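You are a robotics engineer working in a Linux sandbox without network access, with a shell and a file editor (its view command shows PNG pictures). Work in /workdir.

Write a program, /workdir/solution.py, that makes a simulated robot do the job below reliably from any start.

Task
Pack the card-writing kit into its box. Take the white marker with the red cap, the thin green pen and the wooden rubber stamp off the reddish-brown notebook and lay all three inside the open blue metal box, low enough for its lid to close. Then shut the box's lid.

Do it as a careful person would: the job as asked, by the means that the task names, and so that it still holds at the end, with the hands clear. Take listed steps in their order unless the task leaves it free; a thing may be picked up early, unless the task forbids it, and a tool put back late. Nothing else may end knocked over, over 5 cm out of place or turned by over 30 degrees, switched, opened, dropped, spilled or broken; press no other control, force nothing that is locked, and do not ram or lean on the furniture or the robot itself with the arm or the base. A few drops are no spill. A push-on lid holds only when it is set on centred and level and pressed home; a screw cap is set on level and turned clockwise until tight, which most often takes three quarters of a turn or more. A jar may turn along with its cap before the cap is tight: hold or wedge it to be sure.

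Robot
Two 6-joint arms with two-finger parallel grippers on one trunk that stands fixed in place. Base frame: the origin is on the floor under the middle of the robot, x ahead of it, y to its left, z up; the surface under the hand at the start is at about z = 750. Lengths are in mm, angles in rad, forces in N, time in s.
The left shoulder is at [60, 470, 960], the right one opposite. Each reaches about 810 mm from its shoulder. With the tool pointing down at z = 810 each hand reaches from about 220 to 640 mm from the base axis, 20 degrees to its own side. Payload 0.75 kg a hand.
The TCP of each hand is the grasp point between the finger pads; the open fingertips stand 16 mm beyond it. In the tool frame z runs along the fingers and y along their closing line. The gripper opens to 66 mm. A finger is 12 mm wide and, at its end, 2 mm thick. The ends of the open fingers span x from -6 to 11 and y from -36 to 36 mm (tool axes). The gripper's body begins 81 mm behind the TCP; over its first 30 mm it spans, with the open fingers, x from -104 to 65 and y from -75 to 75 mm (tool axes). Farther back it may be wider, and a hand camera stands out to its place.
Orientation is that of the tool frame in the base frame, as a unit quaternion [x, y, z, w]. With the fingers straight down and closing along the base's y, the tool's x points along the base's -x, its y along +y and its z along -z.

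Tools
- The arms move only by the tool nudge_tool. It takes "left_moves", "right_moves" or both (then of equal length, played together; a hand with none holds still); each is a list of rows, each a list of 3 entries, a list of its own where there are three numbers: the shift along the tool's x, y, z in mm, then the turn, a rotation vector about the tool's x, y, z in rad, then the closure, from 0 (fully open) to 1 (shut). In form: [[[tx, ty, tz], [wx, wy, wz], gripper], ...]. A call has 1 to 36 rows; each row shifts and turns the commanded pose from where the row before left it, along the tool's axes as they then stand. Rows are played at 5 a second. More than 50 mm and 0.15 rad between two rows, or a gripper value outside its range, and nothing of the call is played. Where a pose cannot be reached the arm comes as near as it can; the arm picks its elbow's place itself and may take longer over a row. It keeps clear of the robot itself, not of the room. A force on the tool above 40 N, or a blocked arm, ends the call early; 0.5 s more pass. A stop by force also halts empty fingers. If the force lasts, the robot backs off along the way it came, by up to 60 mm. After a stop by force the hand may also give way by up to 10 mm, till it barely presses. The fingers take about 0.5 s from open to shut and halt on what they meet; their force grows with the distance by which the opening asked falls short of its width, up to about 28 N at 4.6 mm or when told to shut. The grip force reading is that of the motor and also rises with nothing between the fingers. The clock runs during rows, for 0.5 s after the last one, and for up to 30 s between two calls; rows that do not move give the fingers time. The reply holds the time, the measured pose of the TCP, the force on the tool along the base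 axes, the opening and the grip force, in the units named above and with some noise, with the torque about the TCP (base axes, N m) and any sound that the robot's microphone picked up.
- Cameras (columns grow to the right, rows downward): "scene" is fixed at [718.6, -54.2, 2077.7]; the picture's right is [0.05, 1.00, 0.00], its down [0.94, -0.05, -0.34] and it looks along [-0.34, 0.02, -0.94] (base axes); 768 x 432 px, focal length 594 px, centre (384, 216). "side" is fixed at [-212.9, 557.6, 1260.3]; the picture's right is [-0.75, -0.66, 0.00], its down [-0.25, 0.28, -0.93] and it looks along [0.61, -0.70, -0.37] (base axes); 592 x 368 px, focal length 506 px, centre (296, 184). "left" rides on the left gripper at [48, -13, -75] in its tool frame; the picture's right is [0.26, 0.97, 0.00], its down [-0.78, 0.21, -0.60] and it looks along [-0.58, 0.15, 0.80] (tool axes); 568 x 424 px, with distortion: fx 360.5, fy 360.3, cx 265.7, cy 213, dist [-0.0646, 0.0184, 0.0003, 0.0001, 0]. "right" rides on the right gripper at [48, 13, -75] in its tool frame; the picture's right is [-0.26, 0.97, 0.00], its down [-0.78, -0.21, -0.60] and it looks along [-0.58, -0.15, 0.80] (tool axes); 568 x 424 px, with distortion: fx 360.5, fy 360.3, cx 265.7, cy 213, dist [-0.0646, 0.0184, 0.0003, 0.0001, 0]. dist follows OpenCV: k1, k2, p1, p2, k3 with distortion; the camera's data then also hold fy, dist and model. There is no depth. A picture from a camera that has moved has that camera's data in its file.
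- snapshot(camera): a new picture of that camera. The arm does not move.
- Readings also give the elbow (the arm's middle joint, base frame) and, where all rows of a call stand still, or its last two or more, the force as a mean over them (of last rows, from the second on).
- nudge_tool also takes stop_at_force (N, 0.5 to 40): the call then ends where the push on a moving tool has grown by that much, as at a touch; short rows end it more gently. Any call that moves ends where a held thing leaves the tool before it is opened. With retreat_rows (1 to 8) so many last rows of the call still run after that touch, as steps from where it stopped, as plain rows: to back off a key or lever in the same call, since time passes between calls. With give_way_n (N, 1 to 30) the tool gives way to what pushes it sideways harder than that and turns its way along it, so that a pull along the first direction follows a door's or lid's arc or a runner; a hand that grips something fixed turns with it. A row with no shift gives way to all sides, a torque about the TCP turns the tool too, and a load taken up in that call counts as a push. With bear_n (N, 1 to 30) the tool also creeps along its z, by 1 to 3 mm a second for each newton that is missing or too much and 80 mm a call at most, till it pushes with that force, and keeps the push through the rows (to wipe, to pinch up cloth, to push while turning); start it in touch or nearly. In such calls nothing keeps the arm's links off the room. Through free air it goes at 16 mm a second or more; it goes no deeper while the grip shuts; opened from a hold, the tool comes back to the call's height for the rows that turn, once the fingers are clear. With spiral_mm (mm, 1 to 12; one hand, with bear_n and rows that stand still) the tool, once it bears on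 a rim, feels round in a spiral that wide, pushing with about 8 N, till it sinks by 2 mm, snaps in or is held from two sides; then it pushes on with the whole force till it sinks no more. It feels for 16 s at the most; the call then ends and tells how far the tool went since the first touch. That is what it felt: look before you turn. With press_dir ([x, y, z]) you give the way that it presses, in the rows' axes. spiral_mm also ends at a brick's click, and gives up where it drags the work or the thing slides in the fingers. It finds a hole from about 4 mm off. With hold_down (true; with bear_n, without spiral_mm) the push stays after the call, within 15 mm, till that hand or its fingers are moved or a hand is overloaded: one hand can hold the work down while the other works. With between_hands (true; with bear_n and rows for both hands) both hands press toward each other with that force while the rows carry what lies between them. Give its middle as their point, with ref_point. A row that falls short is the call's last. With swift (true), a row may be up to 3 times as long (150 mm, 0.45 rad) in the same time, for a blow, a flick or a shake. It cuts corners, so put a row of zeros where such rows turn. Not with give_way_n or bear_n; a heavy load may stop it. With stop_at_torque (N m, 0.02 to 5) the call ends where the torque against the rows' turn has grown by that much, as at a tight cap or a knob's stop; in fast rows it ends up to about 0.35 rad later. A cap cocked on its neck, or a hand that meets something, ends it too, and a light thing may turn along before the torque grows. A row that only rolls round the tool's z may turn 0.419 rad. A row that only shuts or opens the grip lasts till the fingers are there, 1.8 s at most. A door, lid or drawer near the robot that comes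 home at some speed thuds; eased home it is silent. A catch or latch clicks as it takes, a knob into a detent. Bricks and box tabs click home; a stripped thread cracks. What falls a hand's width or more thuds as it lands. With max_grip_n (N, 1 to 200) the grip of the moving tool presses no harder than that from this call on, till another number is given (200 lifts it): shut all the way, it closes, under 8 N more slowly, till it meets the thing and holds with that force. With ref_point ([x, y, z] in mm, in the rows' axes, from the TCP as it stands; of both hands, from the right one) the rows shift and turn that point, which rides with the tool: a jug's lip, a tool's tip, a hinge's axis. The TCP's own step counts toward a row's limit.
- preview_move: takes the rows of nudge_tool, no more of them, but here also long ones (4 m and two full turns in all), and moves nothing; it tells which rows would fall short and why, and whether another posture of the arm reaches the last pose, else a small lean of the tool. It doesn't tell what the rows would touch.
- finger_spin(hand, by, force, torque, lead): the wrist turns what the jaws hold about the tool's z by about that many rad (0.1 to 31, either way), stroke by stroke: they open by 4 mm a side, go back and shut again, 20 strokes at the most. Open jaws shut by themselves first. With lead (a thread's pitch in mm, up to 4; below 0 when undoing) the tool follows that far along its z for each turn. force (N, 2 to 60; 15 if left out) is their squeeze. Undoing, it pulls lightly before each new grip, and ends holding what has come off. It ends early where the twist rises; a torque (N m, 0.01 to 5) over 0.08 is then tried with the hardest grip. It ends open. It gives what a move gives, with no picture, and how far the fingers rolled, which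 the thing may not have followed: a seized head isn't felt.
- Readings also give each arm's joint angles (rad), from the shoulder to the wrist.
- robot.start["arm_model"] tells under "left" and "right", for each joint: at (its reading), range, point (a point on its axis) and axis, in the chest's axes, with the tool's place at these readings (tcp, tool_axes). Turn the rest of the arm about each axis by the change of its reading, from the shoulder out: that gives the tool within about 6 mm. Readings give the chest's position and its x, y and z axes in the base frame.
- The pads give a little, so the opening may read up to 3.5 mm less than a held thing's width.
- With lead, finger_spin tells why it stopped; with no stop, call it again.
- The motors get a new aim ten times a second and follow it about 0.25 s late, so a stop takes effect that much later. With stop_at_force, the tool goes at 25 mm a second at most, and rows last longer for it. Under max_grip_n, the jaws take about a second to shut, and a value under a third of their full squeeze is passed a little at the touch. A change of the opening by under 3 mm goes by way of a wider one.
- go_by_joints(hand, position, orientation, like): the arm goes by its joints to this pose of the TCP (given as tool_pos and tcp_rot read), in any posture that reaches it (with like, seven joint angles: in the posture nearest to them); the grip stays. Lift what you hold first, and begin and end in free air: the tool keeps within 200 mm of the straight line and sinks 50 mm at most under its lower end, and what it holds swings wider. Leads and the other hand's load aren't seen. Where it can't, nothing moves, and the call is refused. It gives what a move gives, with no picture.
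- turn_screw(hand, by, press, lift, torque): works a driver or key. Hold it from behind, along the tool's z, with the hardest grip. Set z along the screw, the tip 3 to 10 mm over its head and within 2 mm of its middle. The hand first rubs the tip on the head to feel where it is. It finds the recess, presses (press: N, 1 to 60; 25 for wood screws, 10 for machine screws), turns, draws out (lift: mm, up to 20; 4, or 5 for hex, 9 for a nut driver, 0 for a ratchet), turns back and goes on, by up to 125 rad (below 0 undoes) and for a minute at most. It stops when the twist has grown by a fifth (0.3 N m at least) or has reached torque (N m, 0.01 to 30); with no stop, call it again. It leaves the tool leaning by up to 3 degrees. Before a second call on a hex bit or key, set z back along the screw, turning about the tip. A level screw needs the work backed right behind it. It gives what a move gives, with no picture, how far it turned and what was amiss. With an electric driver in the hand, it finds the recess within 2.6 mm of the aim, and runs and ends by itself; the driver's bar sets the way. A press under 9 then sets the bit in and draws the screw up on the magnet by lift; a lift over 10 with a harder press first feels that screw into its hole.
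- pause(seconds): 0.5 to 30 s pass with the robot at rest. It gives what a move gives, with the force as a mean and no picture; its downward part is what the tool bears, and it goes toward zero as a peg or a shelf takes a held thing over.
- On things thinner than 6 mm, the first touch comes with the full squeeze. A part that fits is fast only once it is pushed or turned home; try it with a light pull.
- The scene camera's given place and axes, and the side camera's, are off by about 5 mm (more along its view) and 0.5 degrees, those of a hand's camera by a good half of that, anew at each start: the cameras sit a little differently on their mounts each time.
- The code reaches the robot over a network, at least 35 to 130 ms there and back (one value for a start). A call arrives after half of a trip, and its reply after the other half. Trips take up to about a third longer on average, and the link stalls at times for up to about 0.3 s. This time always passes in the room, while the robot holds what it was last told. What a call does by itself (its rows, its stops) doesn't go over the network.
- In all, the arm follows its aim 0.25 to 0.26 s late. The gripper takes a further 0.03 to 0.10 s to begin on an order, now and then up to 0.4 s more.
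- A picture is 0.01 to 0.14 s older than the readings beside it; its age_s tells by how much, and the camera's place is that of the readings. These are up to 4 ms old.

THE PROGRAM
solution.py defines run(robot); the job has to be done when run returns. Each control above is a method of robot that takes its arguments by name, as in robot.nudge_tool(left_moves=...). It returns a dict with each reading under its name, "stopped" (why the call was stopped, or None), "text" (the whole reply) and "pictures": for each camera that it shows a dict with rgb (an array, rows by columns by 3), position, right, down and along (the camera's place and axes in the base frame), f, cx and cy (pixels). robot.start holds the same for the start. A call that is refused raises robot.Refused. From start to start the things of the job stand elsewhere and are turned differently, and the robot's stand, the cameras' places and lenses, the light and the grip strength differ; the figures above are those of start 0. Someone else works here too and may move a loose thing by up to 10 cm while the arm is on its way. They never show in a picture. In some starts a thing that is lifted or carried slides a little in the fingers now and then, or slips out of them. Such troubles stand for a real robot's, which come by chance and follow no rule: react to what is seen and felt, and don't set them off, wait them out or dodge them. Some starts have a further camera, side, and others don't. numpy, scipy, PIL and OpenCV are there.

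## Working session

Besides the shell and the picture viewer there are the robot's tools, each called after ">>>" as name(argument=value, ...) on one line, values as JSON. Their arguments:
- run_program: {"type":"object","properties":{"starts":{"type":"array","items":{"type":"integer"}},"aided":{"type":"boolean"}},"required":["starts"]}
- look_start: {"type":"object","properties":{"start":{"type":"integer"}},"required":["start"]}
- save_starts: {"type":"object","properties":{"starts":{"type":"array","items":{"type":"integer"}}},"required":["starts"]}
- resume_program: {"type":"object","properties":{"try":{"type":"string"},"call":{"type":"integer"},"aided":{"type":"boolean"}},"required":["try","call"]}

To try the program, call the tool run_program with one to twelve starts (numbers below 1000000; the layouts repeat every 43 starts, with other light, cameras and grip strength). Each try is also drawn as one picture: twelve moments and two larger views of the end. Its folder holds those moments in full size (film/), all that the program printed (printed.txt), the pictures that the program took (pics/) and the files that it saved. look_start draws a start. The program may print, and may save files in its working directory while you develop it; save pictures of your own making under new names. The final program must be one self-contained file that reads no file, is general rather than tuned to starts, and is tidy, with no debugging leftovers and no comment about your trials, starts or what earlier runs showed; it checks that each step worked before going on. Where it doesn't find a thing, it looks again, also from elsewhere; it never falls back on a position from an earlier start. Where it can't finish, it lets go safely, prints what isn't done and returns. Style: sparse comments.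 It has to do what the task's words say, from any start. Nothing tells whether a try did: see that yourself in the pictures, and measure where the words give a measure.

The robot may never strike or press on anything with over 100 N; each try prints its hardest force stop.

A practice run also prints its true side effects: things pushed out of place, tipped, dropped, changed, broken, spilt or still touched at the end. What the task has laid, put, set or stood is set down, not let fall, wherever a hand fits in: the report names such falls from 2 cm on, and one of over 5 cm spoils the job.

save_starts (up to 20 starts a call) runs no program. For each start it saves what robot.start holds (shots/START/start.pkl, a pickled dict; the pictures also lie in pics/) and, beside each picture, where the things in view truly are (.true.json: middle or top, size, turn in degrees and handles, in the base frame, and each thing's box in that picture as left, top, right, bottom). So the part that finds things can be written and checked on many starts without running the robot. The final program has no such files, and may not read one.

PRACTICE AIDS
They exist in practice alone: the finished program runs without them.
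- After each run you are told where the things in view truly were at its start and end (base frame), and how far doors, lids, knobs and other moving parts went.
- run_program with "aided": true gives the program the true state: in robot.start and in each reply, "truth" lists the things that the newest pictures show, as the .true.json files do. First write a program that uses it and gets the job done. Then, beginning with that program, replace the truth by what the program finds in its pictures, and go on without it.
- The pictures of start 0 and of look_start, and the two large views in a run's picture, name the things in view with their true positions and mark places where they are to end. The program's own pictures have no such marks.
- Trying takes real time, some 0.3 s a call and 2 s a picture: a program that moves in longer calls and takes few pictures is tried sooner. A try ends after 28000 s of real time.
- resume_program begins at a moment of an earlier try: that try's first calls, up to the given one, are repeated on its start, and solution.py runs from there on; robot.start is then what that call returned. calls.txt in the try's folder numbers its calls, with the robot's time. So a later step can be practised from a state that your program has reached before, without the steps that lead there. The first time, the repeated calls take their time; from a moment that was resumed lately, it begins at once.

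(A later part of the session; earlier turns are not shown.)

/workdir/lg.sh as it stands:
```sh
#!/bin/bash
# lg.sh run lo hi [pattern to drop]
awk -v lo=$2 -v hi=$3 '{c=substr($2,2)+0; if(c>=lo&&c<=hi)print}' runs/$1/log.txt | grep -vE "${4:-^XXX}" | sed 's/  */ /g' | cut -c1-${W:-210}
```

>>> run_program(starts=[135,136,101,102,103,104,105,106,109,110,112,113])

```text
start 135: the program ran to its end; ended at 1603 s after 591 calls; force stops 2, the hardest at 40 N; side effects: cash box was pushed out of place; picture: runs/015_start135/film.png
truly, at the start (base frame, mm): marker pen middle [420.0, 140.0, 773.0], turned -90.0 degrees; cash box middle [439.0, -54.0, 776.0], turned 4.0 degrees; rubber stamp middle [290.0, 140.0, 803.0], turned -90.0 degrees; pen middle [360.0, 140.0, 769.0], turned -90.0 degrees; cash box lid middle [430.0, 76.0, 884.0], turned to 105.0 degrees (shut 0.0, open 105.0); notebook middle [350.0, 140.0, 757.0], turned -90.0 degrees; prayer mat case middle [605.0, 289.0, 954.0], turned 21.0 degrees; lemon tart box middle [603.0, 196.0, 887.0], turned 5.0 degrees; white flower sprig middle [663.0, 183.0, 899.0], turned -82.0 degrees; white flower sprig middle [650.0, 238.0, 892.0], turned -81.0 degrees; leaf sprig middle [661.0, 234.0, 918.0], turned -81.0 degrees; large brocade gift tub middle [280.0, -320.0, 767.0], turned -90.0 degrees; leaf sprig middle [682.0, 174.0, 894.0], turned -81.0 degrees; white flower sprig middle [697.0, 179.0, 901.0], turned -81.0 degrees; shrink film middle [676.0, 238.0, 903.0]; packed hamper lid middle [668.0, 340.0, 976.0], turned to 109.5 degrees (shut 0.0, open 110.0)
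truly, at the end (base frame, mm): marker pen middle [511.0, -11.0, 779.0], turned -153.0 degrees; cash box middle [464.0, 7.0, 788.0], turned 29.0 degrees; rubber stamp middle [502.0, 62.0, 788.0], turned -61.0 degrees; pen middle [434.0, -27.0, 766.0], turned -153.0 degrees; cash box lid middle [460.0, 2.0, 838.0], turned to -0.0 degrees (shut 0.0, open 105.0); small brocade gift tub middle [400.0, -320.0, 768.0], turned -90.0 degrees; notebook middle [342.0, 153.0, 757.0], turned -85.0 degrees; large brocade gift tub middle [280.0, -320.0, 767.0], turned -90.0 degrees; heat gun middle [643.0, -342.0, 782.0], turned 10.0 degrees; lemon tart box middle [604.0, 178.0, 892.0], turned 6.0 degrees; white flower sprig middle [664.0, 167.0, 902.0], turned -79.0 degrees; leaf sprig middle [683.0, 159.0, 897.0], turned -79.0 degrees; brown hamper middle [350.0, 520.0, 812.0], turned -90.0 degrees; white flower sprig middle [649.0, 222.0, 898.0], turned -79.0 degrees; white flower sprig middle [699.0, 165.0, 903.0], turned -68.0 degrees; florist foam block middle [680.0, 197.0, 844.0], turned -79.0 degrees
truly, parts that move: cash box lid turns from 0 (shut) to 105 (open) degrees: 105 at the start, -0 to 105 on the way, -0 at the end; packed hamper lid turns from 0 (shut) to 110 (open) degrees: 109.5 at the start, 109.5 to 109.5 on the way, 109.5 at the end; brown hamper lid turns from 0 (shut) to 110 (open) degrees: 110 at the start, 110 to 110 on the way, 110 at the end; heat gun switch slides from 0 (shut) to 21 (open) mm: 0 at the start, 0 to 0 on the way, 0 at the end
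Trying again: the left arm stopped: stopped in row 3 (left hand): the force on the tool passed its limit at 40 N (the readings are from after the stop); the commanded pose is now the measured one.
Trying again: the left arm stopped: stopped in row 4 (left hand): the force on the tool passed its limit at 40 N (the readings are from after the stop); the commanded pose is now the measured one.
Not done: the lid is not shut.
sim 1603 s, real 3392 s, cpu 305 s, 591 calls

start 136: the program ran to its end; ended at 371 s after 177 calls; force stops 0; side effects: none; picture: runs/015_start136/film.png
truly, at the start (base frame, mm): marker pen middle [470.0, 140.0, 773.0], turned -90.0 degrees; cash box middle [435.0, -87.0, 776.0], turned -23.0 degrees; rubber stamp middle [340.0, 140.0, 803.0], turned -90.0 degrees; pen middle [410.0, 140.0, 769.0], turned -90.0 degrees; cash box lid middle [485.0, 33.0, 884.0], turned to 105.0 degrees (shut 0.0, open 105.0); large brocade gift tub middle [330.0, -320.0, 767.0], turned -90.0 degrees; notebook middle [400.0, 140.0, 757.0], turned -90.0 degrees; small brocade gift tub middle [450.0, -320.0, 768.0], turned -90.0 degrees; prayer mat case middle [655.0, 289.0, 954.0], turned 21.0 degrees; lemon tart box middle [653.0, 196.0, 887.0], turned 5.0 degrees
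truly, at the end (base frame, mm): marker pen middle [417.0, -125.0, 764.0], turned -23.0 degrees; cash box middle [435.0, -87.0, 776.0], turned -23.0 degrees; rubber stamp middle [443.0, -60.0, 770.0], turned -114.0 degrees; pen middle [402.0, -92.0, 760.0], turned -22.0 degrees; cash box lid middle [434.0, -89.0, 826.0], turned to -0.0 degrees (shut 0.0, open 105.0); large brocade gift tub middle [330.0, -320.0, 767.0], turned -90.0 degrees; small brocade gift tub middle [450.0, -320.0, 768.0], turned -90.0 degrees; brown hamper middle [400.0, 520.0, 812.0], turned -90.0 degrees; notebook middle [400.0, 140.0, 757.0], turned -90.0 degrees; brown hamper lid middle [400.0, 654.0, 971.0], turned to 110.0 degrees (shut 0.0, open 110.0); lining cloth middle [390.0, -520.0, 756.0]; prayer mat case middle [655.0, 289.0, 954.0], turned 21.0 degrees
truly, parts that move: cash box lid turns from 0 (shut) to 105 (open) degrees: 105 at the start, -0 to 105 on the way, -0 at the end; brown hamper lid turns from 0 (shut) to 110 (open) degrees: 110 at the start, 110 to 110 on the way, 110 at the end; heat gun switch slides from 0 (shut) to 21 (open) mm: 0 at the start, 0 to 0 on the way, 0 at the end
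The kit is packed and the lid is shut.
sim 371 s, real 801 s, cpu 79 s, 177 calls

start 101: the program ran to its end; ended at 406 s after 192 calls; force stops 0; side effects: none; picture: runs/015_start101/film.png
truly, at the start (base frame, mm): marker pen middle [420.0, 140.0, 773.0], turned -90.0 degrees; cash box middle [436.0, -73.0, 776.0], turned 0.0 degrees; rubber stamp middle [290.0, 140.0, 803.0], turned -90.0 degrees; pen middle [360.0, 140.0, 769.0], turned -90.0 degrees; cash box lid middle [436.0, 57.0, 884.0], turned to 105.0 degrees (shut 0.0, open 105.0); prayer mat case middle [605.0, 289.0, 954.0], turned 21.0 degrees; notebook middle [350.0, 140.0, 757.0], turned -90.0 degrees; lemon tart box middle [603.0, 196.0, 887.0], turned 5.0 degrees; large brocade gift tub middle [280.0, -320.0, 767.0], turned -90.0 degrees; white flower sprig middle [663.0, 183.0, 899.0], turned -82.0 degrees; white flower sprig middle [650.0, 238.0, 892.0], turned -81.0 degrees; leaf sprig middle [661.0, 234.0, 918.0], turned -81.0 degrees; small brocade gift tub middle [400.0, -320.0, 768.0], turned -90.0 degrees; leaf sprig middle [682.0, 174.0, 894.0], turned -81.0 degrees; white flower sprig middle [697.0, 179.0, 901.0], turned -81.0 degrees; packed hamper lid middle [668.0, 340.0, 976.0], turned to 109.5 degrees (shut 0.0, open 110.0)
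truly, at the end (base frame, mm): marker pen middle [464.0, -111.0, 764.0], turned 180.0 degrees; cash box middle [436.0, -73.0, 776.0], turned 0.0 degrees; rubber stamp middle [477.0, -52.0, 770.0], turned -90.0 degrees; pen middle [403.0, -95.0, 758.0], turned -179.0 degrees; cash box lid middle [436.0, -75.0, 826.0], turned to -0.0 degrees (shut 0.0, open 105.0); large brocade gift tub middle [280.0, -320.0, 767.0], turned -90.0 degrees; small brocade gift tub middle [400.0, -320.0, 768.0], turned -90.0 degrees; notebook middle [350.0, 140.0, 757.0], turned -90.0 degrees; brown hamper middle [350.0, 520.0, 812.0], turned -90.0 degrees; lining cloth middle [340.0, -520.0, 756.0]; brown hamper lid middle [350.0, 654.0, 971.0], turned to 110.0 degrees (shut 0.0, open 110.0); prayer mat case middle [605.0, 289.0, 954.0], turned 21.0 degrees
truly, parts that move: cash box lid turns from 0 (shut) to 105 (open) degrees: 105 at the start, -0 to 105 on the way, -0 at the end; packed hamper lid turns from 0 (shut) to 110 (open) degrees: 109.5 at the start, 109.5 to 109.5 on the way, 109.5 at the end; brown hamper lid turns from 0 (shut) to 110 (open) degrees: 110 at the start, 110 to 110 on the way, 110 at the end; heat gun switch slides from 0 (shut) to 21 (open) mm: 0 at the start, 0 to 0 on the way, 0 at the end
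The kit is packed and the lid is shut.
sim 406 s, real 859 s, cpu 84 s, 192 calls

start 102: the program ran to its end; ended at 368 s after 187 calls; force stops 0; side effects: none; picture: runs/015_start102/film.png
truly, at the start (base frame, mm): marker pen middle [470.0, 140.0, 773.0], turned -90.0 degrees; cash box middle [362.0, -95.0, 776.0], turned 174.0 degrees; rubber stamp middle [340.0, 140.0, 803.0], turned -90.0 degrees; pen middle [410.0, 140.0, 769.0], turned -90.0 degrees; cash box lid middle [348.0, -224.0, 884.0], turned to 105.0 degrees (shut 0.0, open 105.0); large brocade gift tub middle [330.0, -320.0, 767.0], turned -90.0 degrees; small brocade gift tub middle [450.0, -320.0, 768.0], turned -90.0 degrees; notebook middle [400.0, 140.0, 757.0], turned -90.0 degrees; prayer mat case middle [655.0, 289.0, 954.0], turned 21.0 degrees
truly, at the end (base frame, mm): marker pen middle [367.0, -66.0, 764.0], turned 172.0 degrees; cash box middle [362.0, -95.0, 776.0], turned 174.0 degrees; rubber stamp middle [378.0, -128.0, 770.0], turned -96.0 degrees; pen middle [322.0, -133.0, 758.0], turned -25.0 degrees; cash box lid middle [362.0, -93.0, 826.0], turned to -0.0 degrees (shut 0.0, open 105.0); large brocade gift tub middle [330.0, -320.0, 767.0], turned -90.0 degrees; small brocade gift tub middle [450.0, -320.0, 768.0], turned -90.0 degrees; brown hamper middle [400.0, 520.0, 812.0], turned -90.0 degrees; notebook middle [401.0, 139.0, 757.0], turned -90.0 degrees; brown hamper lid middle [400.0, 654.0, 971.0], turned to 110.0 degrees (shut 0.0, open 110.0); lining cloth middle [390.0, -520.0, 756.0]; prayer mat case middle [655.0, 289.0, 954.0], turned 21.0 degrees
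truly, parts that move: cash box lid turns from 0 (shut) to 105 (open) degrees: 105 at the start, -0 to 105 on the way, -0 at the end; brown hamper lid turns from 0 (shut) to 110 (open) degrees: 110 at the start, 110 to 110 on the way, 110 at the end
The kit is packed and the lid is shut.
sim 368 s, real 760 s, cpu 80 s, 187 calls

start 103: the program ran to its end; ended at 379 s after 186 calls; force stops 0; side effects: none; picture: runs/015_start103/film.png
truly, at the start (base frame, mm): marker pen middle [420.0, 140.0, 773.0], turned -90.0 degrees; cash box middle [368.0, -78.0, 776.0], turned -15.0 degrees; rubber stamp middle [290.0, 140.0, 803.0], turned -90.0 degrees; pen middle [360.0, 140.0, 769.0], turned -90.0 degrees; cash box lid middle [402.0, 47.0, 884.0], turned to 105.0 degrees (shut 0.0, open 105.0); notebook middle [350.0, 140.0, 757.0], turned -90.0 degrees; prayer mat case middle [605.0, 289.0, 954.0], turned 21.0 degrees; lemon tart box middle [603.0, 196.0, 887.0], turned 5.0 degrees; white flower sprig middle [663.0, 183.0, 899.0], turned -82.0 degrees; white flower sprig middle [650.0, 238.0, 892.0], turned -81.0 degrees; large brocade gift tub middle [280.0, -320.0, 767.0], turned -90.0 degrees; leaf sprig middle [661.0, 234.0, 918.0], turned -81.0 degrees; leaf sprig middle [682.0, 174.0, 894.0], turned -81.0 degrees; small brocade gift tub middle [400.0, -320.0, 768.0], turned -90.0 degrees; white flower sprig middle [697.0, 179.0, 901.0], turned -81.0 degrees; shrink film middle [676.0, 238.0, 903.0]
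truly, at the end (base frame, mm): marker pen middle [330.0, -100.0, 763.0], turned -33.0 degrees; cash box middle [368.0, -78.0, 776.0], turned -15.0 degrees; rubber stamp middle [438.0, -68.0, 770.0], turned -105.0 degrees; pen middle [389.0, -103.0, 758.0], turned -35.0 degrees; cash box lid middle [367.0, -80.0, 826.0], turned to -0.0 degrees (shut 0.0, open 105.0); large brocade gift tub middle [280.0, -320.0, 767.0], turned -90.0 degrees; small brocade gift tub middle [400.0, -320.0, 768.0], turned -90.0 degrees; notebook middle [350.0, 140.0, 757.0], turned -90.0 degrees; brown hamper middle [350.0, 520.0, 812.0], turned -90.0 degrees; brown hamper lid middle [350.0, 654.0, 971.0], turned to 110.0 degrees (shut 0.0, open 110.0); lining cloth middle [340.0, -520.0, 756.0]; prayer mat case middle [605.0, 289.0, 954.0], turned 21.0 degrees; lemon tart box middle [603.0, 196.0, 887.0], turned 5.0 degrees
truly, parts that move: cash box lid turns from 0 (shut) to 105 (open) degrees: 105 at the start, -0 to 105 on the way, -0 at the end; brown hamper lid turns from 0 (shut) to 110 (open) degrees: 110 at the start, 110 to 110 on the way, 110 at the end; heat gun switch slides from 0 (shut) to 21 (open) mm: 0 at the start, 0 to 0 on the way, 0 at the end
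The kit is packed and the lid is shut.
sim 379 s, real 824 s, cpu 79 s, 186 calls

start 104: the program ran to its end; ended at 372 s after 188 calls; force stops 0; side effects: none; picture: runs/015_start104/film.png
truly, at the start (base frame, mm): marker pen middle [470.0, 90.0, 773.0], turned -90.0 degrees; cash box middle [360.0, -154.0, 776.0], turned 131.0 degrees; rubber stamp middle [340.0, 90.0, 803.0], turned -90.0 degrees; pen middle [410.0, 90.0, 769.0], turned -90.0 degrees; cash box lid middle [262.0, -239.0, 884.0], turned to 105.0 degrees (shut 0.0, open 105.0); notebook middle [400.0, 90.0, 757.0], turned -90.0 degrees; large brocade gift tub middle [330.0, -370.0, 767.0], turned -90.0 degrees; small brocade gift tub middle [450.0, -370.0, 768.0], turned -90.0 degrees; prayer mat case middle [655.0, 239.0, 954.0], turned 21.0 degrees; lemon tart box middle [653.0, 146.0, 887.0], turned 5.0 degrees; heat gun switch middle [622.0, -417.0, 804.0], slid to 0.0 (shut 0.0, open 21.0); heat gun middle [693.0, -392.0, 782.0], turned 10.0 degrees; white flower sprig middle [713.0, 133.0, 899.0], turned -82.0 degrees
truly, at the end (base frame, mm): marker pen middle [377.0, -129.0, 764.0], turned -50.0 degrees; cash box middle [360.0, -154.0, 776.0], turned 131.0 degrees; rubber stamp middle [358.0, -213.0, 770.0], turned -110.0 degrees; pen middle [327.0, -138.0, 760.0], turned -48.0 degrees; cash box lid middle [362.0, -153.0, 826.0], turned to -0.0 degrees (shut 0.0, open 105.0); large brocade gift tub middle [330.0, -370.0, 767.0], turned -90.0 degrees; brown hamper lid middle [400.0, 604.0, 971.0], turned to 110.0 degrees (shut 0.0, open 110.0); brown hamper middle [400.0, 470.0, 812.0], turned -90.0 degrees; small brocade gift tub middle [450.0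, -370.0, 768.0], turned -90.0 degrees; notebook middle [400.0, 90.0, 757.0], turned -90.0 degrees; lining cloth middle [390.0, -570.0, 756.0]
truly, parts that move: cash box lid turns from 0 (shut) to 105 (open) degrees: 105 at the start, -0 to 105 on the way, -0 at the end; heat gun switch slides from 0 (shut) to 21 (open) mm: 0 at the start, 0 to 0 on the way, 0 at the end; brown hamper lid turns from 0 (shut) to 110 (open) degrees: 110 at the start, 110 to 110 on the way, 110 at the end
The kit is packed and the lid is shut.
sim 372 s, real 789 s, cpu 92 s, 188 calls

start 105: the program ran to its end; ended at 386 s after 187 calls; force stops 0; side effects: none; picture: runs/015_start105/film.png
truly, at the start (base frame, mm): marker pen middle [420.0, 140.0, 773.0], turned -90.0 degrees; cash box middle [354.0, -111.0, 776.0], turned 74.0 degrees; rubber stamp middle [290.0, 140.0, 803.0], turned -90.0 degrees; pen middle [360.0, 140.0, 769.0], turned -90.0 degrees; cash box lid middle [229.0, -76.0, 884.0], turned to 105.0 degrees (shut 0.0, open 105.0); notebook middle [350.0, 140.0, 757.0], turned -90.0 degrees; large brocade gift tub middle [280.0, -320.0, 767.0], turned -90.0 degrees; small brocade gift tub middle [400.0, -320.0, 768.0], turned -90.0 degrees; lemon tart box middle [603.0, 196.0, 887.0], turned 5.0 degrees; prayer mat case middle [605.0, 289.0, 954.0], turned 21.0 degrees; white flower sprig middle [663.0, 183.0, 899.0], turned -82.0 degrees; white flower sprig middle [650.0, 238.0, 892.0], turned -81.0 degrees; leaf sprig middle [661.0, 234.0, 918.0], turned -81.0 degrees; leaf sprig middle [682.0, 174.0, 894.0], turned -81.0 degrees; white flower sprig middle [697.0, 179.0, 901.0], turned -81.0 degrees; heat gun switch middle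 [572.0, -367.0, 804.0], slid to 0.0 (shut 0.0, open 21.0)
truly, at the end (base frame, mm): marker pen middle [374.0, -153.0, 764.0], turned 74.0 degrees; cash box middle [354.0, -111.0, 776.0], turned 74.0 degrees; rubber stamp middle [342.0, -62.0, 770.0], turned 74.0 degrees; pen middle [407.0, -91.0, 760.0], turned -106.0 degrees; cash box lid middle [356.0, -112.0, 826.0], turned to -0.0 degrees (shut 0.0, open 105.0); large brocade gift tub middle [280.0, -320.0, 767.0], turned -90.0 degrees; small brocade gift tub middle [400.0, -320.0, 768.0], turned -90.0 degrees; notebook middle [350.0, 140.0, 757.0], turned -90.0 degrees; brown hamper middle [350.0, 520.0, 812.0], turned -90.0 degrees; lining cloth middle [340.0, -520.0, 756.0]; brown hamper lid middle [350.0, 654.0, 971.0], turned to 110.0 degrees (shut 0.0, open 110.0); prayer mat case middle [605.0, 289.0, 954.0], turned 21.0 degrees; lemon tart box middle [603.0, 196.0, 887.0], turned 5.0 degrees; heat gun switch middle [572.0, -367.0, 804.0], slid to 0.0 (shut 0.0, open 21.0)
truly, parts that move: cash box lid turns from 0 (shut) to 105 (open) degrees: 105 at the start, -0 to 105 on the way, -0 at the end; heat gun switch slides from 0 (shut) to 21 (open) mm: 0 at the start, 0 to 0 on the way, 0 at the end; brown hamper lid turns from 0 (shut) to 110 (open) degrees: 110 at the start, 110 to 110 on the way, 110 at the end; packed hamper lid turns from 0 (shut) to 110 (open) degrees: 109.5 at the start, 109.5 to 109.5 on the way, 109.5 at the end
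The kit is packed and the lid is shut.
sim 386 s, real 785 s, cpu 86 s, 187 calls

start 106: the program ran to its end; ended at 369 s after 185 calls; force stops 0; side effects: none; picture: runs/015_start106/film.png
truly, at the start (base frame, mm): marker pen middle [420.0, 140.0, 773.0], turned -90.0 degrees; cash box middle [356.0, -70.0, 776.0], turned -178.0 degrees; rubber stamp middle [290.0, 140.0, 803.0], turned -90.0 degrees; pen middle [360.0, 140.0, 769.0], turned -90.0 degrees; cash box lid middle [362.0, -200.0, 884.0], turned to 105.0 degrees (shut 0.0, open 105.0); notebook middle [350.0, 140.0, 757.0], turned -90.0 degrees; lemon tart box middle [603.0, 196.0, 887.0], turned 5.0 degrees; prayer mat case middle [605.0, 289.0, 954.0], turned 21.0 degrees; white flower sprig middle [663.0, 183.0, 899.0], turned -82.0 degrees; large brocade gift tub middle [280.0, -320.0, 767.0], turned -90.0 degrees; white flower sprig middle [650.0, 239.0, 892.0], turned -81.0 degrees; small brocade gift tub middle [400.0, -320.0, 768.0], turned -90.0 degrees; leaf sprig middle [661.0, 234.0, 918.0], turned -81.0 degrees; leaf sprig middle [682.0, 174.0, 894.0], turned -81.0 degrees; white flower sprig middle [697.0, 180.0, 901.0], turned -81.0 degrees
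truly, at the end (base frame, mm): marker pen middle [322.0, -38.0, 763.0], turned 3.0 degrees; cash box middle [356.0, -70.0, 776.0], turned -177.0 degrees; rubber stamp middle [310.0, -103.0, 770.0], turned 93.0 degrees; pen middle [393.0, -63.0, 758.0], turned 1.0 degrees; cash box lid middle [356.0, -68.0, 826.0], turned to -0.0 degrees (shut 0.0, open 105.0); large brocade gift tub middle [280.0, -320.0, 767.0], turned -90.0 degrees; small brocade gift tub middle [400.0, -320.0, 768.0], turned -90.0 degrees; brown hamper middle [350.0, 520.0, 812.0], turned -90.0 degrees; notebook middle [350.0, 140.0, 757.0], turned -90.0 degrees; brown hamper lid middle [350.0, 654.0, 971.0], turned to 110.0 degrees (shut 0.0, open 110.0); lining cloth middle [340.0, -520.0, 756.0]; prayer mat case middle [605.0, 289.0, 954.0], turned 21.0 degrees; lemon tart box middle [603.0, 196.0, 887.0], turned 5.0 degrees; heat gun switch middle [572.0, -367.0, 804.0], slid to 0.0 (shut 0.0, open 21.0)
truly, parts that move: cash box lid turns from 0 (shut) to 105 (open) degrees: 105 at the start, -0 to 105 on the way, -0 at the end; brown hamper lid turns from 0 (shut) to 110 (open) degrees: 110 at the start, 110 to 110 on the way, 110 at the end; heat gun switch slides from 0 (shut) to 21 (open) mm: 0 at the start, 0 to 0 on the way, 0 at the end
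The kit is packed and the lid is shut.
sim 369 s, real 779 s, cpu 78 s, 185 calls

start 109: the program ran to its end; ended at 413 s after 192 calls; force stops 0; side effects: none; picture: runs/015_start109/film.png
truly, at the start (base frame, mm): marker pen middle [420.0, 140.0, 773.0], turned -90.0 degrees; cash box middle [400.0, -95.0, 776.0], turned -3.0 degrees; rubber stamp middle [290.0, 140.0, 803.0], turned -90.0 degrees; pen middle [360.0, 140.0, 769.0], turned -90.0 degrees; cash box lid middle [407.0, 35.0, 884.0], turned to 105.0 degrees (shut 0.0, open 105.0); large brocade gift tub middle [280.0, -320.0, 767.0], turned -90.0 degrees; notebook middle [350.0, 140.0, 757.0], turned -90.0 degrees; small brocade gift tub middle [400.0, -320.0, 768.0], turned -90.0 degrees; prayer mat case middle [605.0, 289.0, 954.0], turned 21.0 degrees; lemon tart box middle [603.0, 196.0, 887.0], turned 5.0 degrees; white flower sprig middle [663.0, 183.0, 899.0], turned -82.0 degrees; white flower sprig middle [650.0, 238.0, 892.0], turned -81.0 degrees
truly, at the end (base frame, mm): marker pen middle [393.0, -85.0, 762.0], turned 0.0 degrees; cash box middle [400.0, -95.0, 776.0], turned -3.0 degrees; rubber stamp middle [470.0, -79.0, 770.0], turned 177.0 degrees; pen middle [402.0, -129.0, 758.0], turned -9.0 degrees; cash box lid middle [400.0, -97.0, 826.0], turned to -0.0 degrees (shut 0.0, open 105.0); large brocade gift tub middle [280.0, -320.0, 767.0], turned -90.0 degrees; small brocade gift tub middle [400.0, -320.0, 768.0], turned -90.0 degrees; brown hamper middle [350.0, 520.0, 812.0], turned -90.0 degrees; notebook middle [350.0, 140.0, 757.0], turned -90.0 degrees; prayer mat case middle [605.0, 289.0, 954.0], turned 21.0 degrees; lining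 cloth middle [340.0, -520.0, 756.0]; lemon tart box middle [603.0, 196.0, 887.0], turned 5.0 degrees; heat gun switch middle [572.0, -367.0, 804.0], slid to 0.0 (shut 0.0, open 21.0)
truly, parts that move: cash box lid turns from 0 (shut) to 105 (open) degrees: 105 at the start, -0 to 105 on the way, -0 at the end; packed hamper lid turns from 0 (shut) to 110 (open) degrees: 109.5 at the start, 109.5 to 109.5 on the way, 109.5 at the end; heat gun switch slides from 0 (shut) to 21 (open) mm: 0 at the start, 0 to 0 on the way, 0 at the end; brown hamper lid turns from 0 (shut) to 110 (open) degrees: 110 at the start, 110 to 110 on the way, 110 at the end
The kit is packed and the lid is shut.
sim 413 s, real 860 s, cpu 92 s, 192 calls

start 110: the program ran to its end; ended at 405 s after 191 calls; force stops 0; side effects: none; picture: runs/015_start110/film.png
truly, at the start (base frame, mm): marker pen middle [420.0, 140.0, 773.0], turned -90.0 degrees; cash box middle [384.0, -123.0, 776.0], turned -177.0 degrees; rubber stamp middle [290.0, 140.0, 803.0], turned -90.0 degrees; pen middle [360.0, 140.0, 769.0], turned -90.0 degrees; cash box lid middle [390.0, -253.0, 884.0], turned to 105.0 degrees (shut 0.0, open 105.0); notebook middle [350.0, 140.0, 757.0], turned -90.0 degrees; large brocade gift tub middle [280.0, -320.0, 767.0], turned -90.0 degrees; lemon tart box middle [603.0, 196.0, 887.0], turned 5.0 degrees; small brocade gift tub middle [400.0, -320.0, 768.0], turned -90.0 degrees; prayer mat case middle [605.0, 289.0, 954.0], turned 21.0 degrees; white flower sprig middle [663.0, 183.0, 899.0], turned -82.0 degrees; white flower sprig middle [650.0, 239.0, 892.0], turned -81.0 degrees; leaf sprig middle [661.0, 234.0, 918.0], turned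 -81.0 degrees; leaf sprig middle [682.0, 174.0, 894.0], turned -81.0 degrees; white flower sprig middle [697.0, 180.0, 901.0], turned -81.0 degrees
truly, at the end (base frame, mm): marker pen middle [384.0, -94.0, 764.0], turned -179.0 degrees; cash box middle [384.0, -123.0, 776.0], turned -177.0 degrees; rubber stamp middle [339.0, -142.0, 773.0], turned -93.0 degrees; pen middle [382.0, -153.0, 758.0], turned -173.0 degrees; cash box lid middle [384.0, -121.0, 826.0], turned to -0.0 degrees (shut 0.0, open 105.0); large brocade gift tub middle [280.0, -320.0, 767.0], turned -90.0 degrees; small brocade gift tub middle [400.0, -320.0, 768.0], turned -90.0 degrees; brown hamper middle [350.0, 520.0, 812.0], turned -90.0 degrees; notebook middle [350.0, 140.0, 757.0], turned -90.0 degrees; brown hamper lid middle [350.0, 654.0, 971.0], turned to 110.0 degrees (shut 0.0, open 110.0); lining cloth middle [340.0, -520.0, 756.0]; prayer mat case middle [605.0, 289.0, 954.0], turned 21.0 degrees
truly, parts that move: cash box lid turns from 0 (shut) to 105 (open) degrees: 105 at the start, -0 to 105 on the way, -0 at the end; brown hamper lid turns from 0 (shut) to 110 (open) degrees: 110 at the start, 110 to 110 on the way, 110 at the end; heat gun switch slides from 0 (shut) to 21 (open) mm: 0 at the start, 0 to 0 on the way, 0 at the end; packed hamper lid turns from 0 (shut) to 110 (open) degrees: 109.5 at the start, 109.5 to 109.5 on the way, 109.5 at the end
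The kit is packed and the lid is shut.
sim 405 s, real 865 s, cpu 99 s, 191 calls

start 112: the program ran to its end; ended at 242 s after 122 calls; force stops 0; side effects: none; picture: runs/015_start112/film.png
truly, at the start (base frame, mm): marker pen middle [470.0, 140.0, 773.0], turned -90.0 degrees; cash box middle [377.0, -92.0, 776.0], turned -160.0 degrees; rubber stamp middle [340.0, 140.0, 803.0], turned -90.0 degrees; pen middle [410.0, 140.0, 769.0], turned -90.0 degrees; cash box lid middle [421.0, -215.0, 884.0], turned to 105.0 degrees (shut 0.0, open 105.0); notebook middle [400.0, 140.0, 757.0], turned -90.0 degrees; large brocade gift tub middle [330.0, -320.0, 767.0], turned -90.0 degrees; small brocade gift tub middle [450.0, -320.0, 768.0], turned -90.0 degrees; lemon tart box middle [653.0, 196.0, 887.0], turned 5.0 degrees; prayer mat case middle [655.0, 289.0, 954.0], turned 21.0 degrees
truly, at the end (base frame, mm): marker pen middle [470.0, 140.0, 773.0], turned -90.0 degrees; cash box middle [377.0, -92.0, 776.0], turned -160.0 degrees; rubber stamp middle [367.0, -137.0, 770.0], turned -71.0 degrees; pen middle [367.0, -77.0, 759.0], turned -161.0 degrees; cash box lid middle [421.0, -215.0, 884.0], turned to 105.0 degrees (shut 0.0, open 105.0); large brocade gift tub middle [330.0, -320.0, 767.0], turned -90.0 degrees; small brocade gift tub middle [450.0, -320.0, 768.0], turned -90.0 degrees; notebook middle [400.0, 140.0, 757.0], turned -90.0 degrees; brown hamper middle [400.0, 520.0, 812.0], turned -90.0 degrees; lining cloth middle [390.0, -520.0, 756.0]
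truly, parts that move: cash box lid turns from 0 (shut) to 105 (open) degrees: 105 at the start, 105 to 105 on the way, 105 at the end; packed hamper lid turns from 0 (shut) to 110 (open) degrees: 109.5 at the start, 109.5 to 109.5 on the way, 109.5 at the end; heat gun switch slides from 0 (shut) to 21 (open) mm: 0 at the start, 0 to 0 on the way, 0 at the end; brown hamper lid turns from 0 (shut) to 110 (open) degrees: 110 at the start, 110 to 110 on the way, 110 at the end
Trying again: no hand gets the marker into the box.
Trying again: no hand gets the marker into the box.
Trying again: no hand gets the marker into the box.
Trying again: no hand gets the marker into the box.
Trying again: no hand gets the marker into the box.
Trying again: no hand gets the marker into the box.
Not done: the marker is not in the box; the lid is not shut.
sim 242 s, real 514 s, cpu 72 s, 122 calls

start 113: the program ran to its end; ended at 415 s after 195 calls; force stops 0; side effects: none; picture: runs/015_start113/film.png
truly, at the start (base frame, mm): marker pen middle [420.0, 190.0, 773.0], turned -90.0 degrees; cash box middle [374.0, -35.0, 776.0], turned 18.0 degrees; rubber stamp middle [290.0, 190.0, 803.0], turned -90.0 degrees; pen middle [360.0, 190.0, 769.0], turned -90.0 degrees; cash box lid middle [334.0, 89.0, 884.0], turned to 105.0 degrees (shut 0.0, open 105.0); notebook middle [350.0, 190.0, 757.0], turned -90.0 degrees; prayer mat case middle [605.0, 339.0, 954.0], turned 21.0 degrees; lemon tart box middle [603.0, 246.0, 887.0], turned 5.0 degrees; white flower sprig middle [663.0, 233.0, 899.0], turned -82.0 degrees; large brocade gift tub middle [280.0, -270.0, 767.0], turned -90.0 degrees; white flower sprig middle [650.0, 289.0, 892.0],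 turned -81.0 degrees; leaf sprig middle [661.0, 284.0, 918.0], turned -81.0 degrees; small brocade gift tub middle [400.0, -270.0, 768.0], turned -90.0 degrees; leaf sprig middle [682.0, 224.0, 894.0], turned -81.0 degrees; white flower sprig middle [697.0, 230.0, 901.0], turned -81.0 degrees; packed hamper lid middle [668.0, 390.0, 976.0], turned to 109.5 degrees (shut 0.0, open 110.0)
truly, at the end (base frame, mm): marker pen middle [375.0, -57.0, 762.0], turned -160.0 degrees; cash box middle [374.0, -35.0, 776.0], turned 18.0 degrees; rubber stamp middle [427.0, 13.0, 772.0], turned 107.0 degrees; pen middle [363.0, -33.0, 759.0], turned -167.0 degrees; cash box lid middle [375.0, -37.0, 826.0], turned to -0.0 degrees (shut 0.0, open 105.0); large brocade gift tub middle [280.0, -270.0, 767.0], turned -90.0 degrees; small brocade gift tub middle [400.0, -270.0, 768.0], turned -90.0 degrees; notebook middle [350.0, 190.0, 757.0], turned -90.0 degrees; lining cloth middle [340.0, -470.0, 756.0]; prayer mat case middle [605.0, 339.0, 954.0], turned 21.0 degrees; brown hamper middle [350.0, 570.0, 812.0], turned -90.0 degrees; lemon tart box middle [603.0, 246.0, 887.0], turned 5.0 degrees; heat gun switch middle [572.0, -317.0, 804.0], slid to 0.0 (shut 0.0, open 21.0)
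truly, parts that move: cash box lid turns from 0 (shut) to 105 (open) degrees: 105 at the start, -0 to 105 on the way, -0 at the end; packed hamper lid turns from 0 (shut) to 110 (open) degrees: 109.5 at the start, 109.5 to 109.5 on the way, 109.5 at the end; heat gun switch slides from 0 (shut) to 21 (open) mm: 0 at the start, 0 to 0 on the way, 0 at the end; brown hamper lid turns from 0 (shut) to 110 (open) degrees: 110 at the start, 110 to 110 on the way, 110 at the end
Trying again: the pen is not where it was.
The kit is packed and the lid is shut.
sim 415 s, real 862 s, cpu 97 s, 195 calls
```

View /workdir/runs/015_start135/film.png

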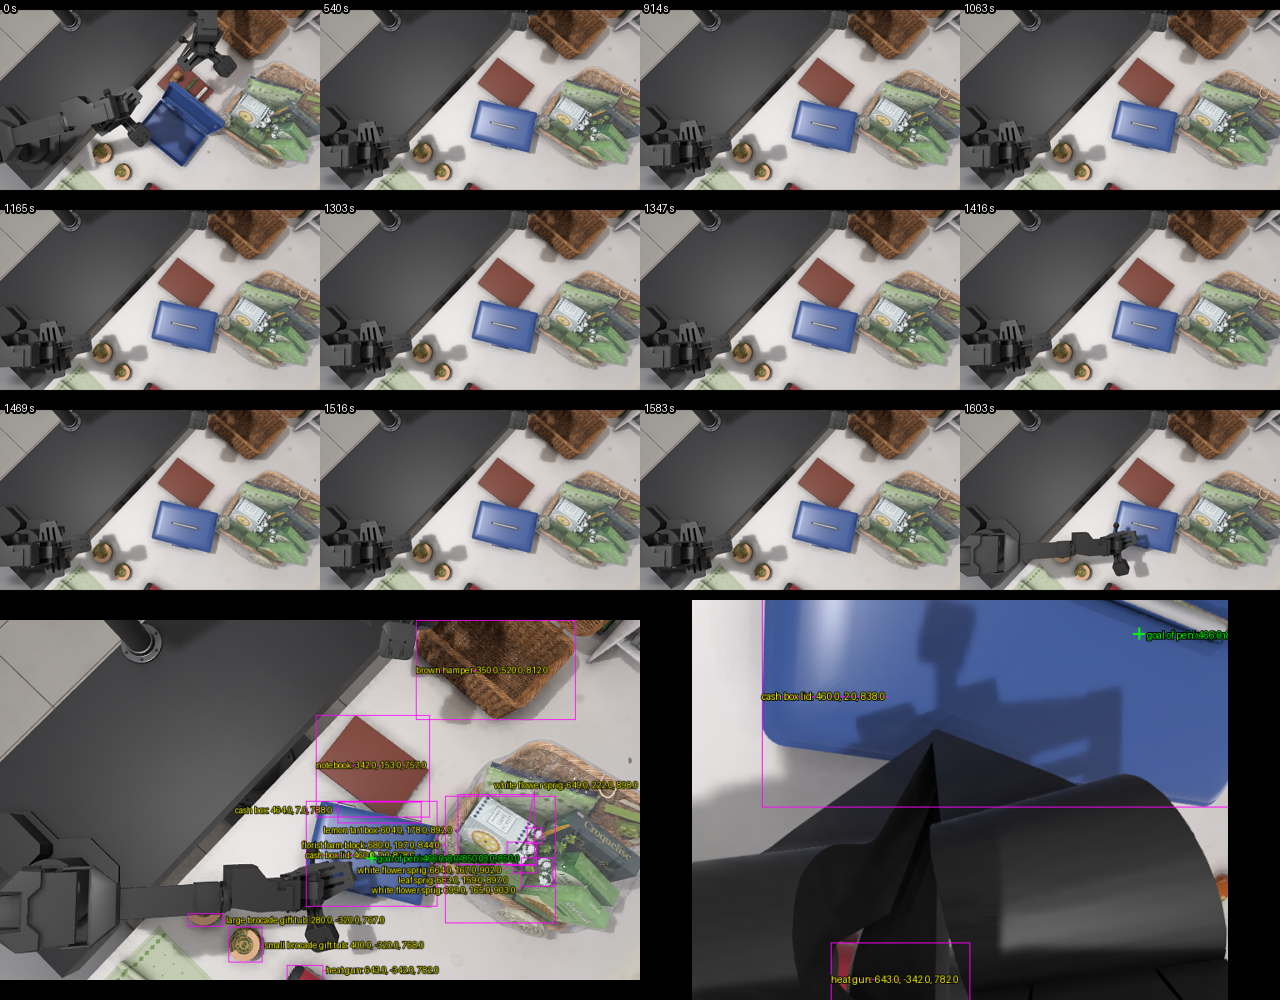

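```bash
cd /workdir; grep -nE "PLAN|TROUBLE|PASS|SET_DOWN|LET GO|HOLD|TEXT" runs/015_start135/log.txt | sed 's/  */ /g' | cut -c1-190 | head -70
```

```text
7: 6.9 c5 PLAN marker left pick 8 (419 172 780) tilt15 yaw91
30: 49.1 c25 HOLD left off [-4.5 5.7 -2.5 -1.6 -1.3 -0.4]
32: 51.5 c26 PASS left 24 (321 -57 887) tilt33 yaw-147
41: 83.3 c34 HOLD right off [-0.5 -0.8 0.8 -0. -0.1 -0. ]
46: 95.4 c38 SET_DOWN right
68:129.3 c60 LET GO (474 -75 766) tilt12 yaw-176
78:142.3 c68 PLAN pen left pick 20 (357 190 780) tilt15 yaw91
101:177.0 c88 HOLD left off [-5.3 6.6 -3.5 -1.4 -1.4 -0.4]
103:179.3 c89 PASS left 17 (378 -23 1038) tilt56 yaw13
112:200.4 c96 HOLD right off [ 0.7 -0.2 3.2 0.1 0. 0.1]
117:209.2 c100 SET_DOWN right
137:233.0 c119 LET GO (401 -61 766) tilt2 yaw-176
147:243.9 c127 PLAN stamp left pick 16 (288 156 830) tilt33 yaw100
158:265.8 c135 HOLD left off [ 0.7 0.6 -0.2 -0.2 0. 0.2]
160:268.4 c136 PASS left 25 (283 -23 914) tilt62 yaw-129
169:297.1 c144 HOLD right off [ 0.5 -0.5 1.7 -0.4 -0.2 -0. ]
174:309.1 c148 SET_DOWN right
196:341.8 c169 LET GO (457 -11 769) tilt89 yaw95
204:355.3 c175 PLAN lid left 8 (355 139 921) tilt20 yaw94 (367 -25 939) tilt20 yaw94
213:382.9 c183 PLAN lid right 8 (361 7 951) tilt20 yaw168 (391 -84 842) tilt20 yaw168
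218:403.6 c188 TEXT None ['heard: click']
223:410.5 c191 PLAN lid left 8 (387 -21 929) tilt20 yaw167 (414 -66 842) tilt20 yaw167
232:436.1 c199 PLAN lid left 8 (388 -21 929) tilt20 yaw167 (415 -66 842) tilt20 yaw167
241:461.6 c207 PLAN lid left 8 (389 -20 929) tilt20 yaw167 (416 -66 842) tilt20 yaw167
250:487.5 c215 PLAN lid left 8 (389 -20 929) tilt20 yaw167 (415 -66 842) tilt20 yaw167
257:509.4 c222 TEXT stopped in row 3 (left hand): the force on the tool passed its limit at 40 N (the readings are from after the stop); the commanded pose is now the measured one ['stopped 
258:509.4 c222 TROUBLE the left arm stopped: stopped in row 3 (left hand): the force on the tool passed its limit at 40 N (the readings are from after the stop); the commanded pose is now th
261:514.8 c224 PLAN lid left 8 (389 -20 929) tilt20 yaw167 (416 -66 842) tilt20 yaw167
270:540.1 c232 PLAN lid left 8 (389 -20 929) tilt20 yaw167 (415 -66 842) tilt20 yaw167
279:565.4 c240 PLAN lid left 8 (389 -20 929) tilt20 yaw167 (416 -66 842) tilt20 yaw167
288:590.9 c248 PLAN lid left 8 (389 -21 929) tilt20 yaw167 (416 -66 842) tilt20 yaw167
295:612.8 c255 TEXT stopped in row 4 (left hand): the force on the tool passed its limit at 40 N (the readings are from after the stop); the commanded pose is now the measured one ['stopped 
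296:612.8 c255 TROUBLE the left arm stopped: stopped in row 4 (left hand): the force on the tool passed its limit at 40 N (the readings are from after the stop); the commanded pose is now th
299:618.2 c257 PLAN lid right 8 (390 -26 931) tilt20 yaw77 (417 -72 843) tilt20 yaw77
308:639.9 c265 PLAN lid right 8 (393 -28 931) tilt20 yaw60 (419 -74 843) tilt20 yaw60
317:661.7 c273 PLAN lid right 8 (395 -29 931) tilt20 yaw13 (421 -75 843) tilt20 yaw13
326:682.8 c281 PLAN lid right 8 (392 -20 930) tilt20 yaw60 (419 -66 843) tilt20 yaw60
335:704.6 c289 PLAN lid right 8 (389 -27 929) tilt20 yaw164 (415 -72 842) tilt20 yaw164
344:729.3 c297 PLAN lid left 8 (391 -19 929) tilt20 yaw167 (417 -65 842) tilt20 yaw167
353:755.0 c305 PLAN lid right 8 (393 -26 931) tilt20 yaw30 (420 -72 843) tilt20 yaw30
362:776.4 c313 PLAN lid right 8 (392 -25 931) tilt20 yaw77 (419 -71 843) tilt20 yaw77
371:798.3 c321 PLAN lid right 8 (389 -28 929) tilt20 yaw-150 (416 -74 842) tilt20 yaw-150
380:825.3 c329 PLAN lid right 8 (399 -30 930) tilt20 yaw1 (426 -75 843) tilt20 yaw1
389:846.9 c337 PLAN lid right 8 (394 -21 931) tilt20 yaw17 (421 -67 843) tilt20 yaw17
398:868.9 c345 PLAN lid right 8 (396 -30 930) tilt20 yaw-29 (423 -76 843) tilt20 yaw-29
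407:890.9 c353 PLAN lid right 8 (394 -23 931) tilt20 yaw-29 (421 -68 843) tilt20 yaw-29
416:914.2 c361 PLAN lid right 8 (394 -30 930) tilt20 yaw-179 (421 -75 843) tilt20 yaw-179
425:938.4 c369 PLAN lid right 8 (390 -22 929) tilt20 yaw134 (417 -68 842) tilt20 yaw134
434:961.9 c377 PLAN lid right 8 (389 -24 929) tilt20 yaw-179 (416 -70 842) tilt20 yaw-179
443:987.3 c385 PLAN lid right 8 (390 -26 929) tilt20 yaw164 (417 -72 842) tilt20 yaw164
452:1011.7 c393 PLAN lid right 8 (393 -24 931) tilt20 yaw-76 (420 -69 843) tilt20 yaw-76
461:1038.1 c401 PLAN lid left 8 (395 -17 929) tilt20 yaw74 (422 -62 842) tilt20 yaw74
470:1062.9 c409 PLAN lid right 8 (393 -24 931) tilt20 yaw-76 (420 -69 843) tilt20 yaw-76
479:1089.4 c417 PLAN lid right 8 (397 -32 929) tilt20 yaw-89 (424 -78 842) tilt20 yaw-89
488:1116.3 c425 PLAN lid right 8 (402 -28 930) tilt20 yaw31 (429 -73 843) tilt20 yaw31
497:1138.2 c433 PLAN lid right 8 (392 -27 930) tilt20 yaw-89 (419 -72 843) tilt20 yaw-89
506:1164.7 c441 PLAN lid right 8 (390 -26 929) tilt20 yaw164 (417 -72 842) tilt20 yaw164
515:1188.9 c449 PLAN lid right 8 (396 -27 931) tilt20 yaw61 (423 -72 843) tilt20 yaw61
524:1210.4 c457 PLAN lid right 8 (393 -24 931) tilt20 yaw-76 (420 -69 843) tilt20 yaw-76
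533:1236.0 c465 PLAN lid right 8 (392 -21 930) tilt20 yaw91 (419 -67 843) tilt20 yaw91
542:1258.4 c473 PLAN lid right 8 (399 -27 931) tilt20 yaw121 (426 -72 843) tilt20 yaw121
551:1280.6 c481 PLAN lid right 8 (397 -30 930) tilt20 yaw-29 (424 -75 843) tilt20 yaw-29
560:1302.9 c489 PLAN lid right 8 (392 -24 930) tilt20 yaw120 (419 -70 843) tilt20 yaw120
569:1325.3 c497 PLAN lid right 8 (398 -30 930) tilt20 yaw-30 (425 -75 843) tilt20 yaw-30
578:1346.7 c505 PLAN lid right 8 (395 -23 931) tilt20 yaw-77 (421 -69 843) tilt20 yaw-77
587:1373.4 c513 PLAN lid right 8 (401 -27 931) tilt20 yaw43 (427 -73 843) tilt20 yaw43
596:1394.2 c521 PLAN lid right 8 (395 -22 931) tilt20 yaw47 (422 -67 843) tilt20 yaw47
605:1416.4 c529 PLAN lid right 8 (393 -26 930) tilt20 yaw-90 (420 -72 843) tilt20 yaw-90
614:1442.4 c537 PLAN lid right 8 (394 -29 929) tilt20 yaw-166 (421 -74 842) tilt20 yaw-166
623:1468.5 c545 PLAN lid right 8 (397 -27 931) tilt20 yaw137 (424 -73 843) tilt20 yaw137
```

```bash
cd /workdir && W=230 ./lg.sh 015_start135 170 200; ls runs/015_start135/o1[789]*
```

```text
343.1 c170 opening r 28 27.7 0.1
346.9 c171 follow r (473 -33 916) tilt14 yaw-86 miss [-0.1 -1.1 1.5 -0.1 -0.2 -0.4] w 27.7 F [-21.9, -21.9, -4.8]
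348.3 c172 opening r 66.0 65.9 0.1
348.3 c173 look right True (473 -30 917) tilt14 yaw-86 innov [ 0.4 1.7 0.8 0.2 -0.2 -0. ] dq [-0.9 -0.3 0.2 3.5 1.2 1.5] c [ 5.5 7.4 -1.8 0.1 -0.2 0. ] b 0.92/0.30 n 0.00/0.00 m 0.92/0.97 p 0.89/0.86 s 0.98/0.99
348.3 c173 stamp (456 -10 767) tilt90 yaw95
355.3 c174 follow r (218 -301 1067) tilt0 yaw55 miss [ 2.6 -1.5 -3.5 -0.2 0.2 0.4] w 65.9 F [9.0, 7.9, 5.1]
355.3 c175 survey lid 105 b (438 -43 750) tilt0 yaw-176 0.89/1.00 | n (346 154 750) tilt0 yaw-180 0.96/0.68 | m (479 -74 761) tilt0 yaw-175 0.97/1.00 | p (400 -62 757) tilt0 yaw-175 0.88/1.00 | s (458 -6 767) tilt90 yaw91 0.61/0.9
355.3 c175 PLAN lid left 8 (355 139 921) tilt20 yaw94 (367 -25 939) tilt20 yaw94
363.7 c176 follow l (355 138 978) tilt21 yaw94 miss [ 0.7 -0.9 2.5 -0.5 -0.5 -0. ] w 0.1 F [-8.7, 8.7, -1.0]
363.7 c177 survey lid 105 b (438 -43 750) tilt0 yaw-176 0.89/1.00 | n (346 152 750) tilt0 yaw-180 0.88/0.60 | m (479 -74 761) tilt0 yaw-176 0.97/1.00 | p (400 -62 757) tilt0 yaw-175 0.89/1.00 | s (458 -7 767) tilt90 yaw92 0.71/0.9
366.2 c178 follow l (354 141 955) tilt20 yaw94 miss [-0.5 1.4 -0.5 0.3 0. 0.1] w 0.1 F [2.7, -2.2, 6.8]
368.2 c179 follow l (355 139 921) tilt20 yaw94 miss [ 0.1 0. 0.6 0.3 0. -0.1] w 0.1 F [2.3, -1.9, 7.8]
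374.8 c180 follow l (367 -26 941) tilt20 yaw94 miss [-0.2 -0.5 1.9 0.3 0. -0. ] w 0.1 F [-15.3, 23.7, -5.0]
377.1 c181 follow l (367 -24 991) tilt20 yaw94 miss [-0.1 0.7 -2.2 -0.1 -0.1 0.2] w 0.1 F [-5.0, 6.9, -9.7]
382.9 c182 follow l (217 301 1066) tilt0 yaw-56 miss [ 1.8 0.5 -3.8 -0.1 0.3 -0.6] w 65.5 F [7.0, -12.3, 5.1]
382.9 c183 survey lid 45 b (450 -15 750) tilt0 yaw-162 0.85/1.00 | n (347 154 750) tilt0 yaw-179 0.95/0.91 | m (496 -35 761) tilt0 yaw-163 0.07/1.00 | p (416 -42 757) tilt0 yaw-161 0.00/0.00 | s (460 25 767) tilt90 yaw106 0.00/0.0
382.9 c183 PLAN lid right 8 (361 7 951) tilt20 yaw168 (391 -84 842) tilt20 yaw168
391.5 c184 follow r (362 8 1011) tilt20 yaw168 miss [ 0.3 0.3 4.7 -0. -0.3 -0.2] w 0.0 F [-11.7, -29.2, -10.7]
391.5 c185 survey lid 45 b (453 -15 750) tilt0 yaw-162 0.86/0.83 | n (349 155 750) tilt0 yaw-179 0.91/0.70 | m (497 -40 761) tilt0 yaw-161 0.50/1.00 | p (419 -42 757) tilt0 yaw-162 0.00/0.00 | s (464 25 767) tilt90 yaw106 0.00/0.0
395.4 c186 follow r (361 8 985) tilt20 yaw168 miss [-0.7 0.3 -1.6 -0. 0.2 -0.2] w 0.0 F [13.1, 30.7, 6.3]
397.4 c187 follow r (362 7 955) tilt20 yaw168 miss [ 0.8 -0.6 3.8 0.5 -0.3 0.3] w 0.0 F [6.0, 12.0, -0.1]
403.6 c188 TEXT None ['heard: click']
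403.6 c188 follow r (390 -81 850) tilt21 yaw168 miss [-1.2 3.4 8. 0.5 -0.7 -0.2] w 0.0 F [0.7, 9.0, 17.9]
405.9 c189 follow r (392 -87 887) tilt19 yaw168 miss [ 0.4 -3.5 -10.3 -0.8 1.3 -0. ] w 0.0 F [-0.7, -0.8, -10.0]
410.5 c190 follow r (214 -301 1066) tilt0 yaw55 miss [-0.7 -1.3 -3.8 -0. 0.1 -0.1] w 66.0 F [6.8, 10.0, 5.1]
410.5 c191 survey lid 25 b (454 8 750) tilt0 yaw-149 0.86/1.00 | n (338 166 750) tilt0 yaw-174 0.97/0.92 | m (502 -7 761) tilt0 yaw-149 0.00/0.00 | p (427 -25 757) tilt0 yaw-149 0.00/0.00 | s (455 50 767) tilt90 yaw118 0.00/0.00
410.5 c191 PLAN lid left 8 (387 -21 929) tilt20 yaw167 (414 -66 842) tilt20 yaw167
418.9 c192 follow l (389 -22 993) tilt21 yaw168 miss [ 2. -0.9 8.4 -0.9 -0.4 0.1] w 0.0 F [-0.1, 2.2, 3.7]
418.9 c193 survey lid 25 b (453 10 750) tilt0 yaw-151 0.84/0.75 | n (342 167 750) tilt0 yaw-174 0.95/0.43 | m (501 -6 761) tilt0 yaw-150 0.00/0.00 | p (425 -23 757) tilt0 yaw-150 0.00/0.00 | s (455 51 767) tilt90 yaw117 0.00/0.00
422.2 c194 follow l (387 -19 962) tilt20 yaw167 miss [-0.1 1.5 -2.1 0.6 -0.3 -0.3] w 0.0 F [3.8, -5.3, 7.2]
424.2 c195 follow l (387 -20 930) tilt20 yaw168 miss [-0.6 0.2 0.2 -0.1 0.5 0.2] w 0.0 F [3.7, -6.0, 7.0]
428.6 c196 follow l (416 -69 853) tilt21 yaw168 miss [ 1.4 -2.4 11. -0.6 -0.9 0.3] w 0.0 F [-12.4, 20.6, 7.2]
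430.7 c197 follow l (413 -64 879) tilt19 yaw167 miss [ -1.2 2.4 -18. 0.9 1. -0.2] w 0.0 F [-2.2, 2.2, -9.0]
436.1 c198 follow l (215 301 1071) tilt0 yaw-55 miss [ 0.5 0.9 0.9 0. -0. 0. ] w 65.7 F [7.5, -10.2, 5.8]
436.1 c199 survey lid 25 b (455 8 750) tilt0 yaw-149 0.84/1.00 | n (338 166 750) tilt0 yaw-174 0.97/0.92 | m (503 -7 761) tilt0 yaw-149 0.00/0.00 | p (428 -25 757) tilt0 yaw-149 0.00/0.00 | s (457 50 767) tilt90 yaw118 0.00/0.00
436.1 c199 PLAN lid left 8 (388 -21 929) tilt20 yaw167 (415 -66 842) tilt20 yaw167
444.6 c200 follow l (386 -23 990) tilt20 yaw167 miss [-2.4 -2. 5.9 -0.4 -0.1 -0.5] w 0.0 F [-15.0, 23.6, -6.5]
runs/015_start135/o173_right.jpg
runs/015_start135/o175_scene.jpg
runs/015_start135/o177_scene.jpg
runs/015_start135/o183_scene.jpg
runs/015_start135/o185_scene.jpg
runs/015_start135/o191_scene.jpg
runs/015_start135/o193_scene.jpg
runs/015_start135/o199_scene.jpg
```

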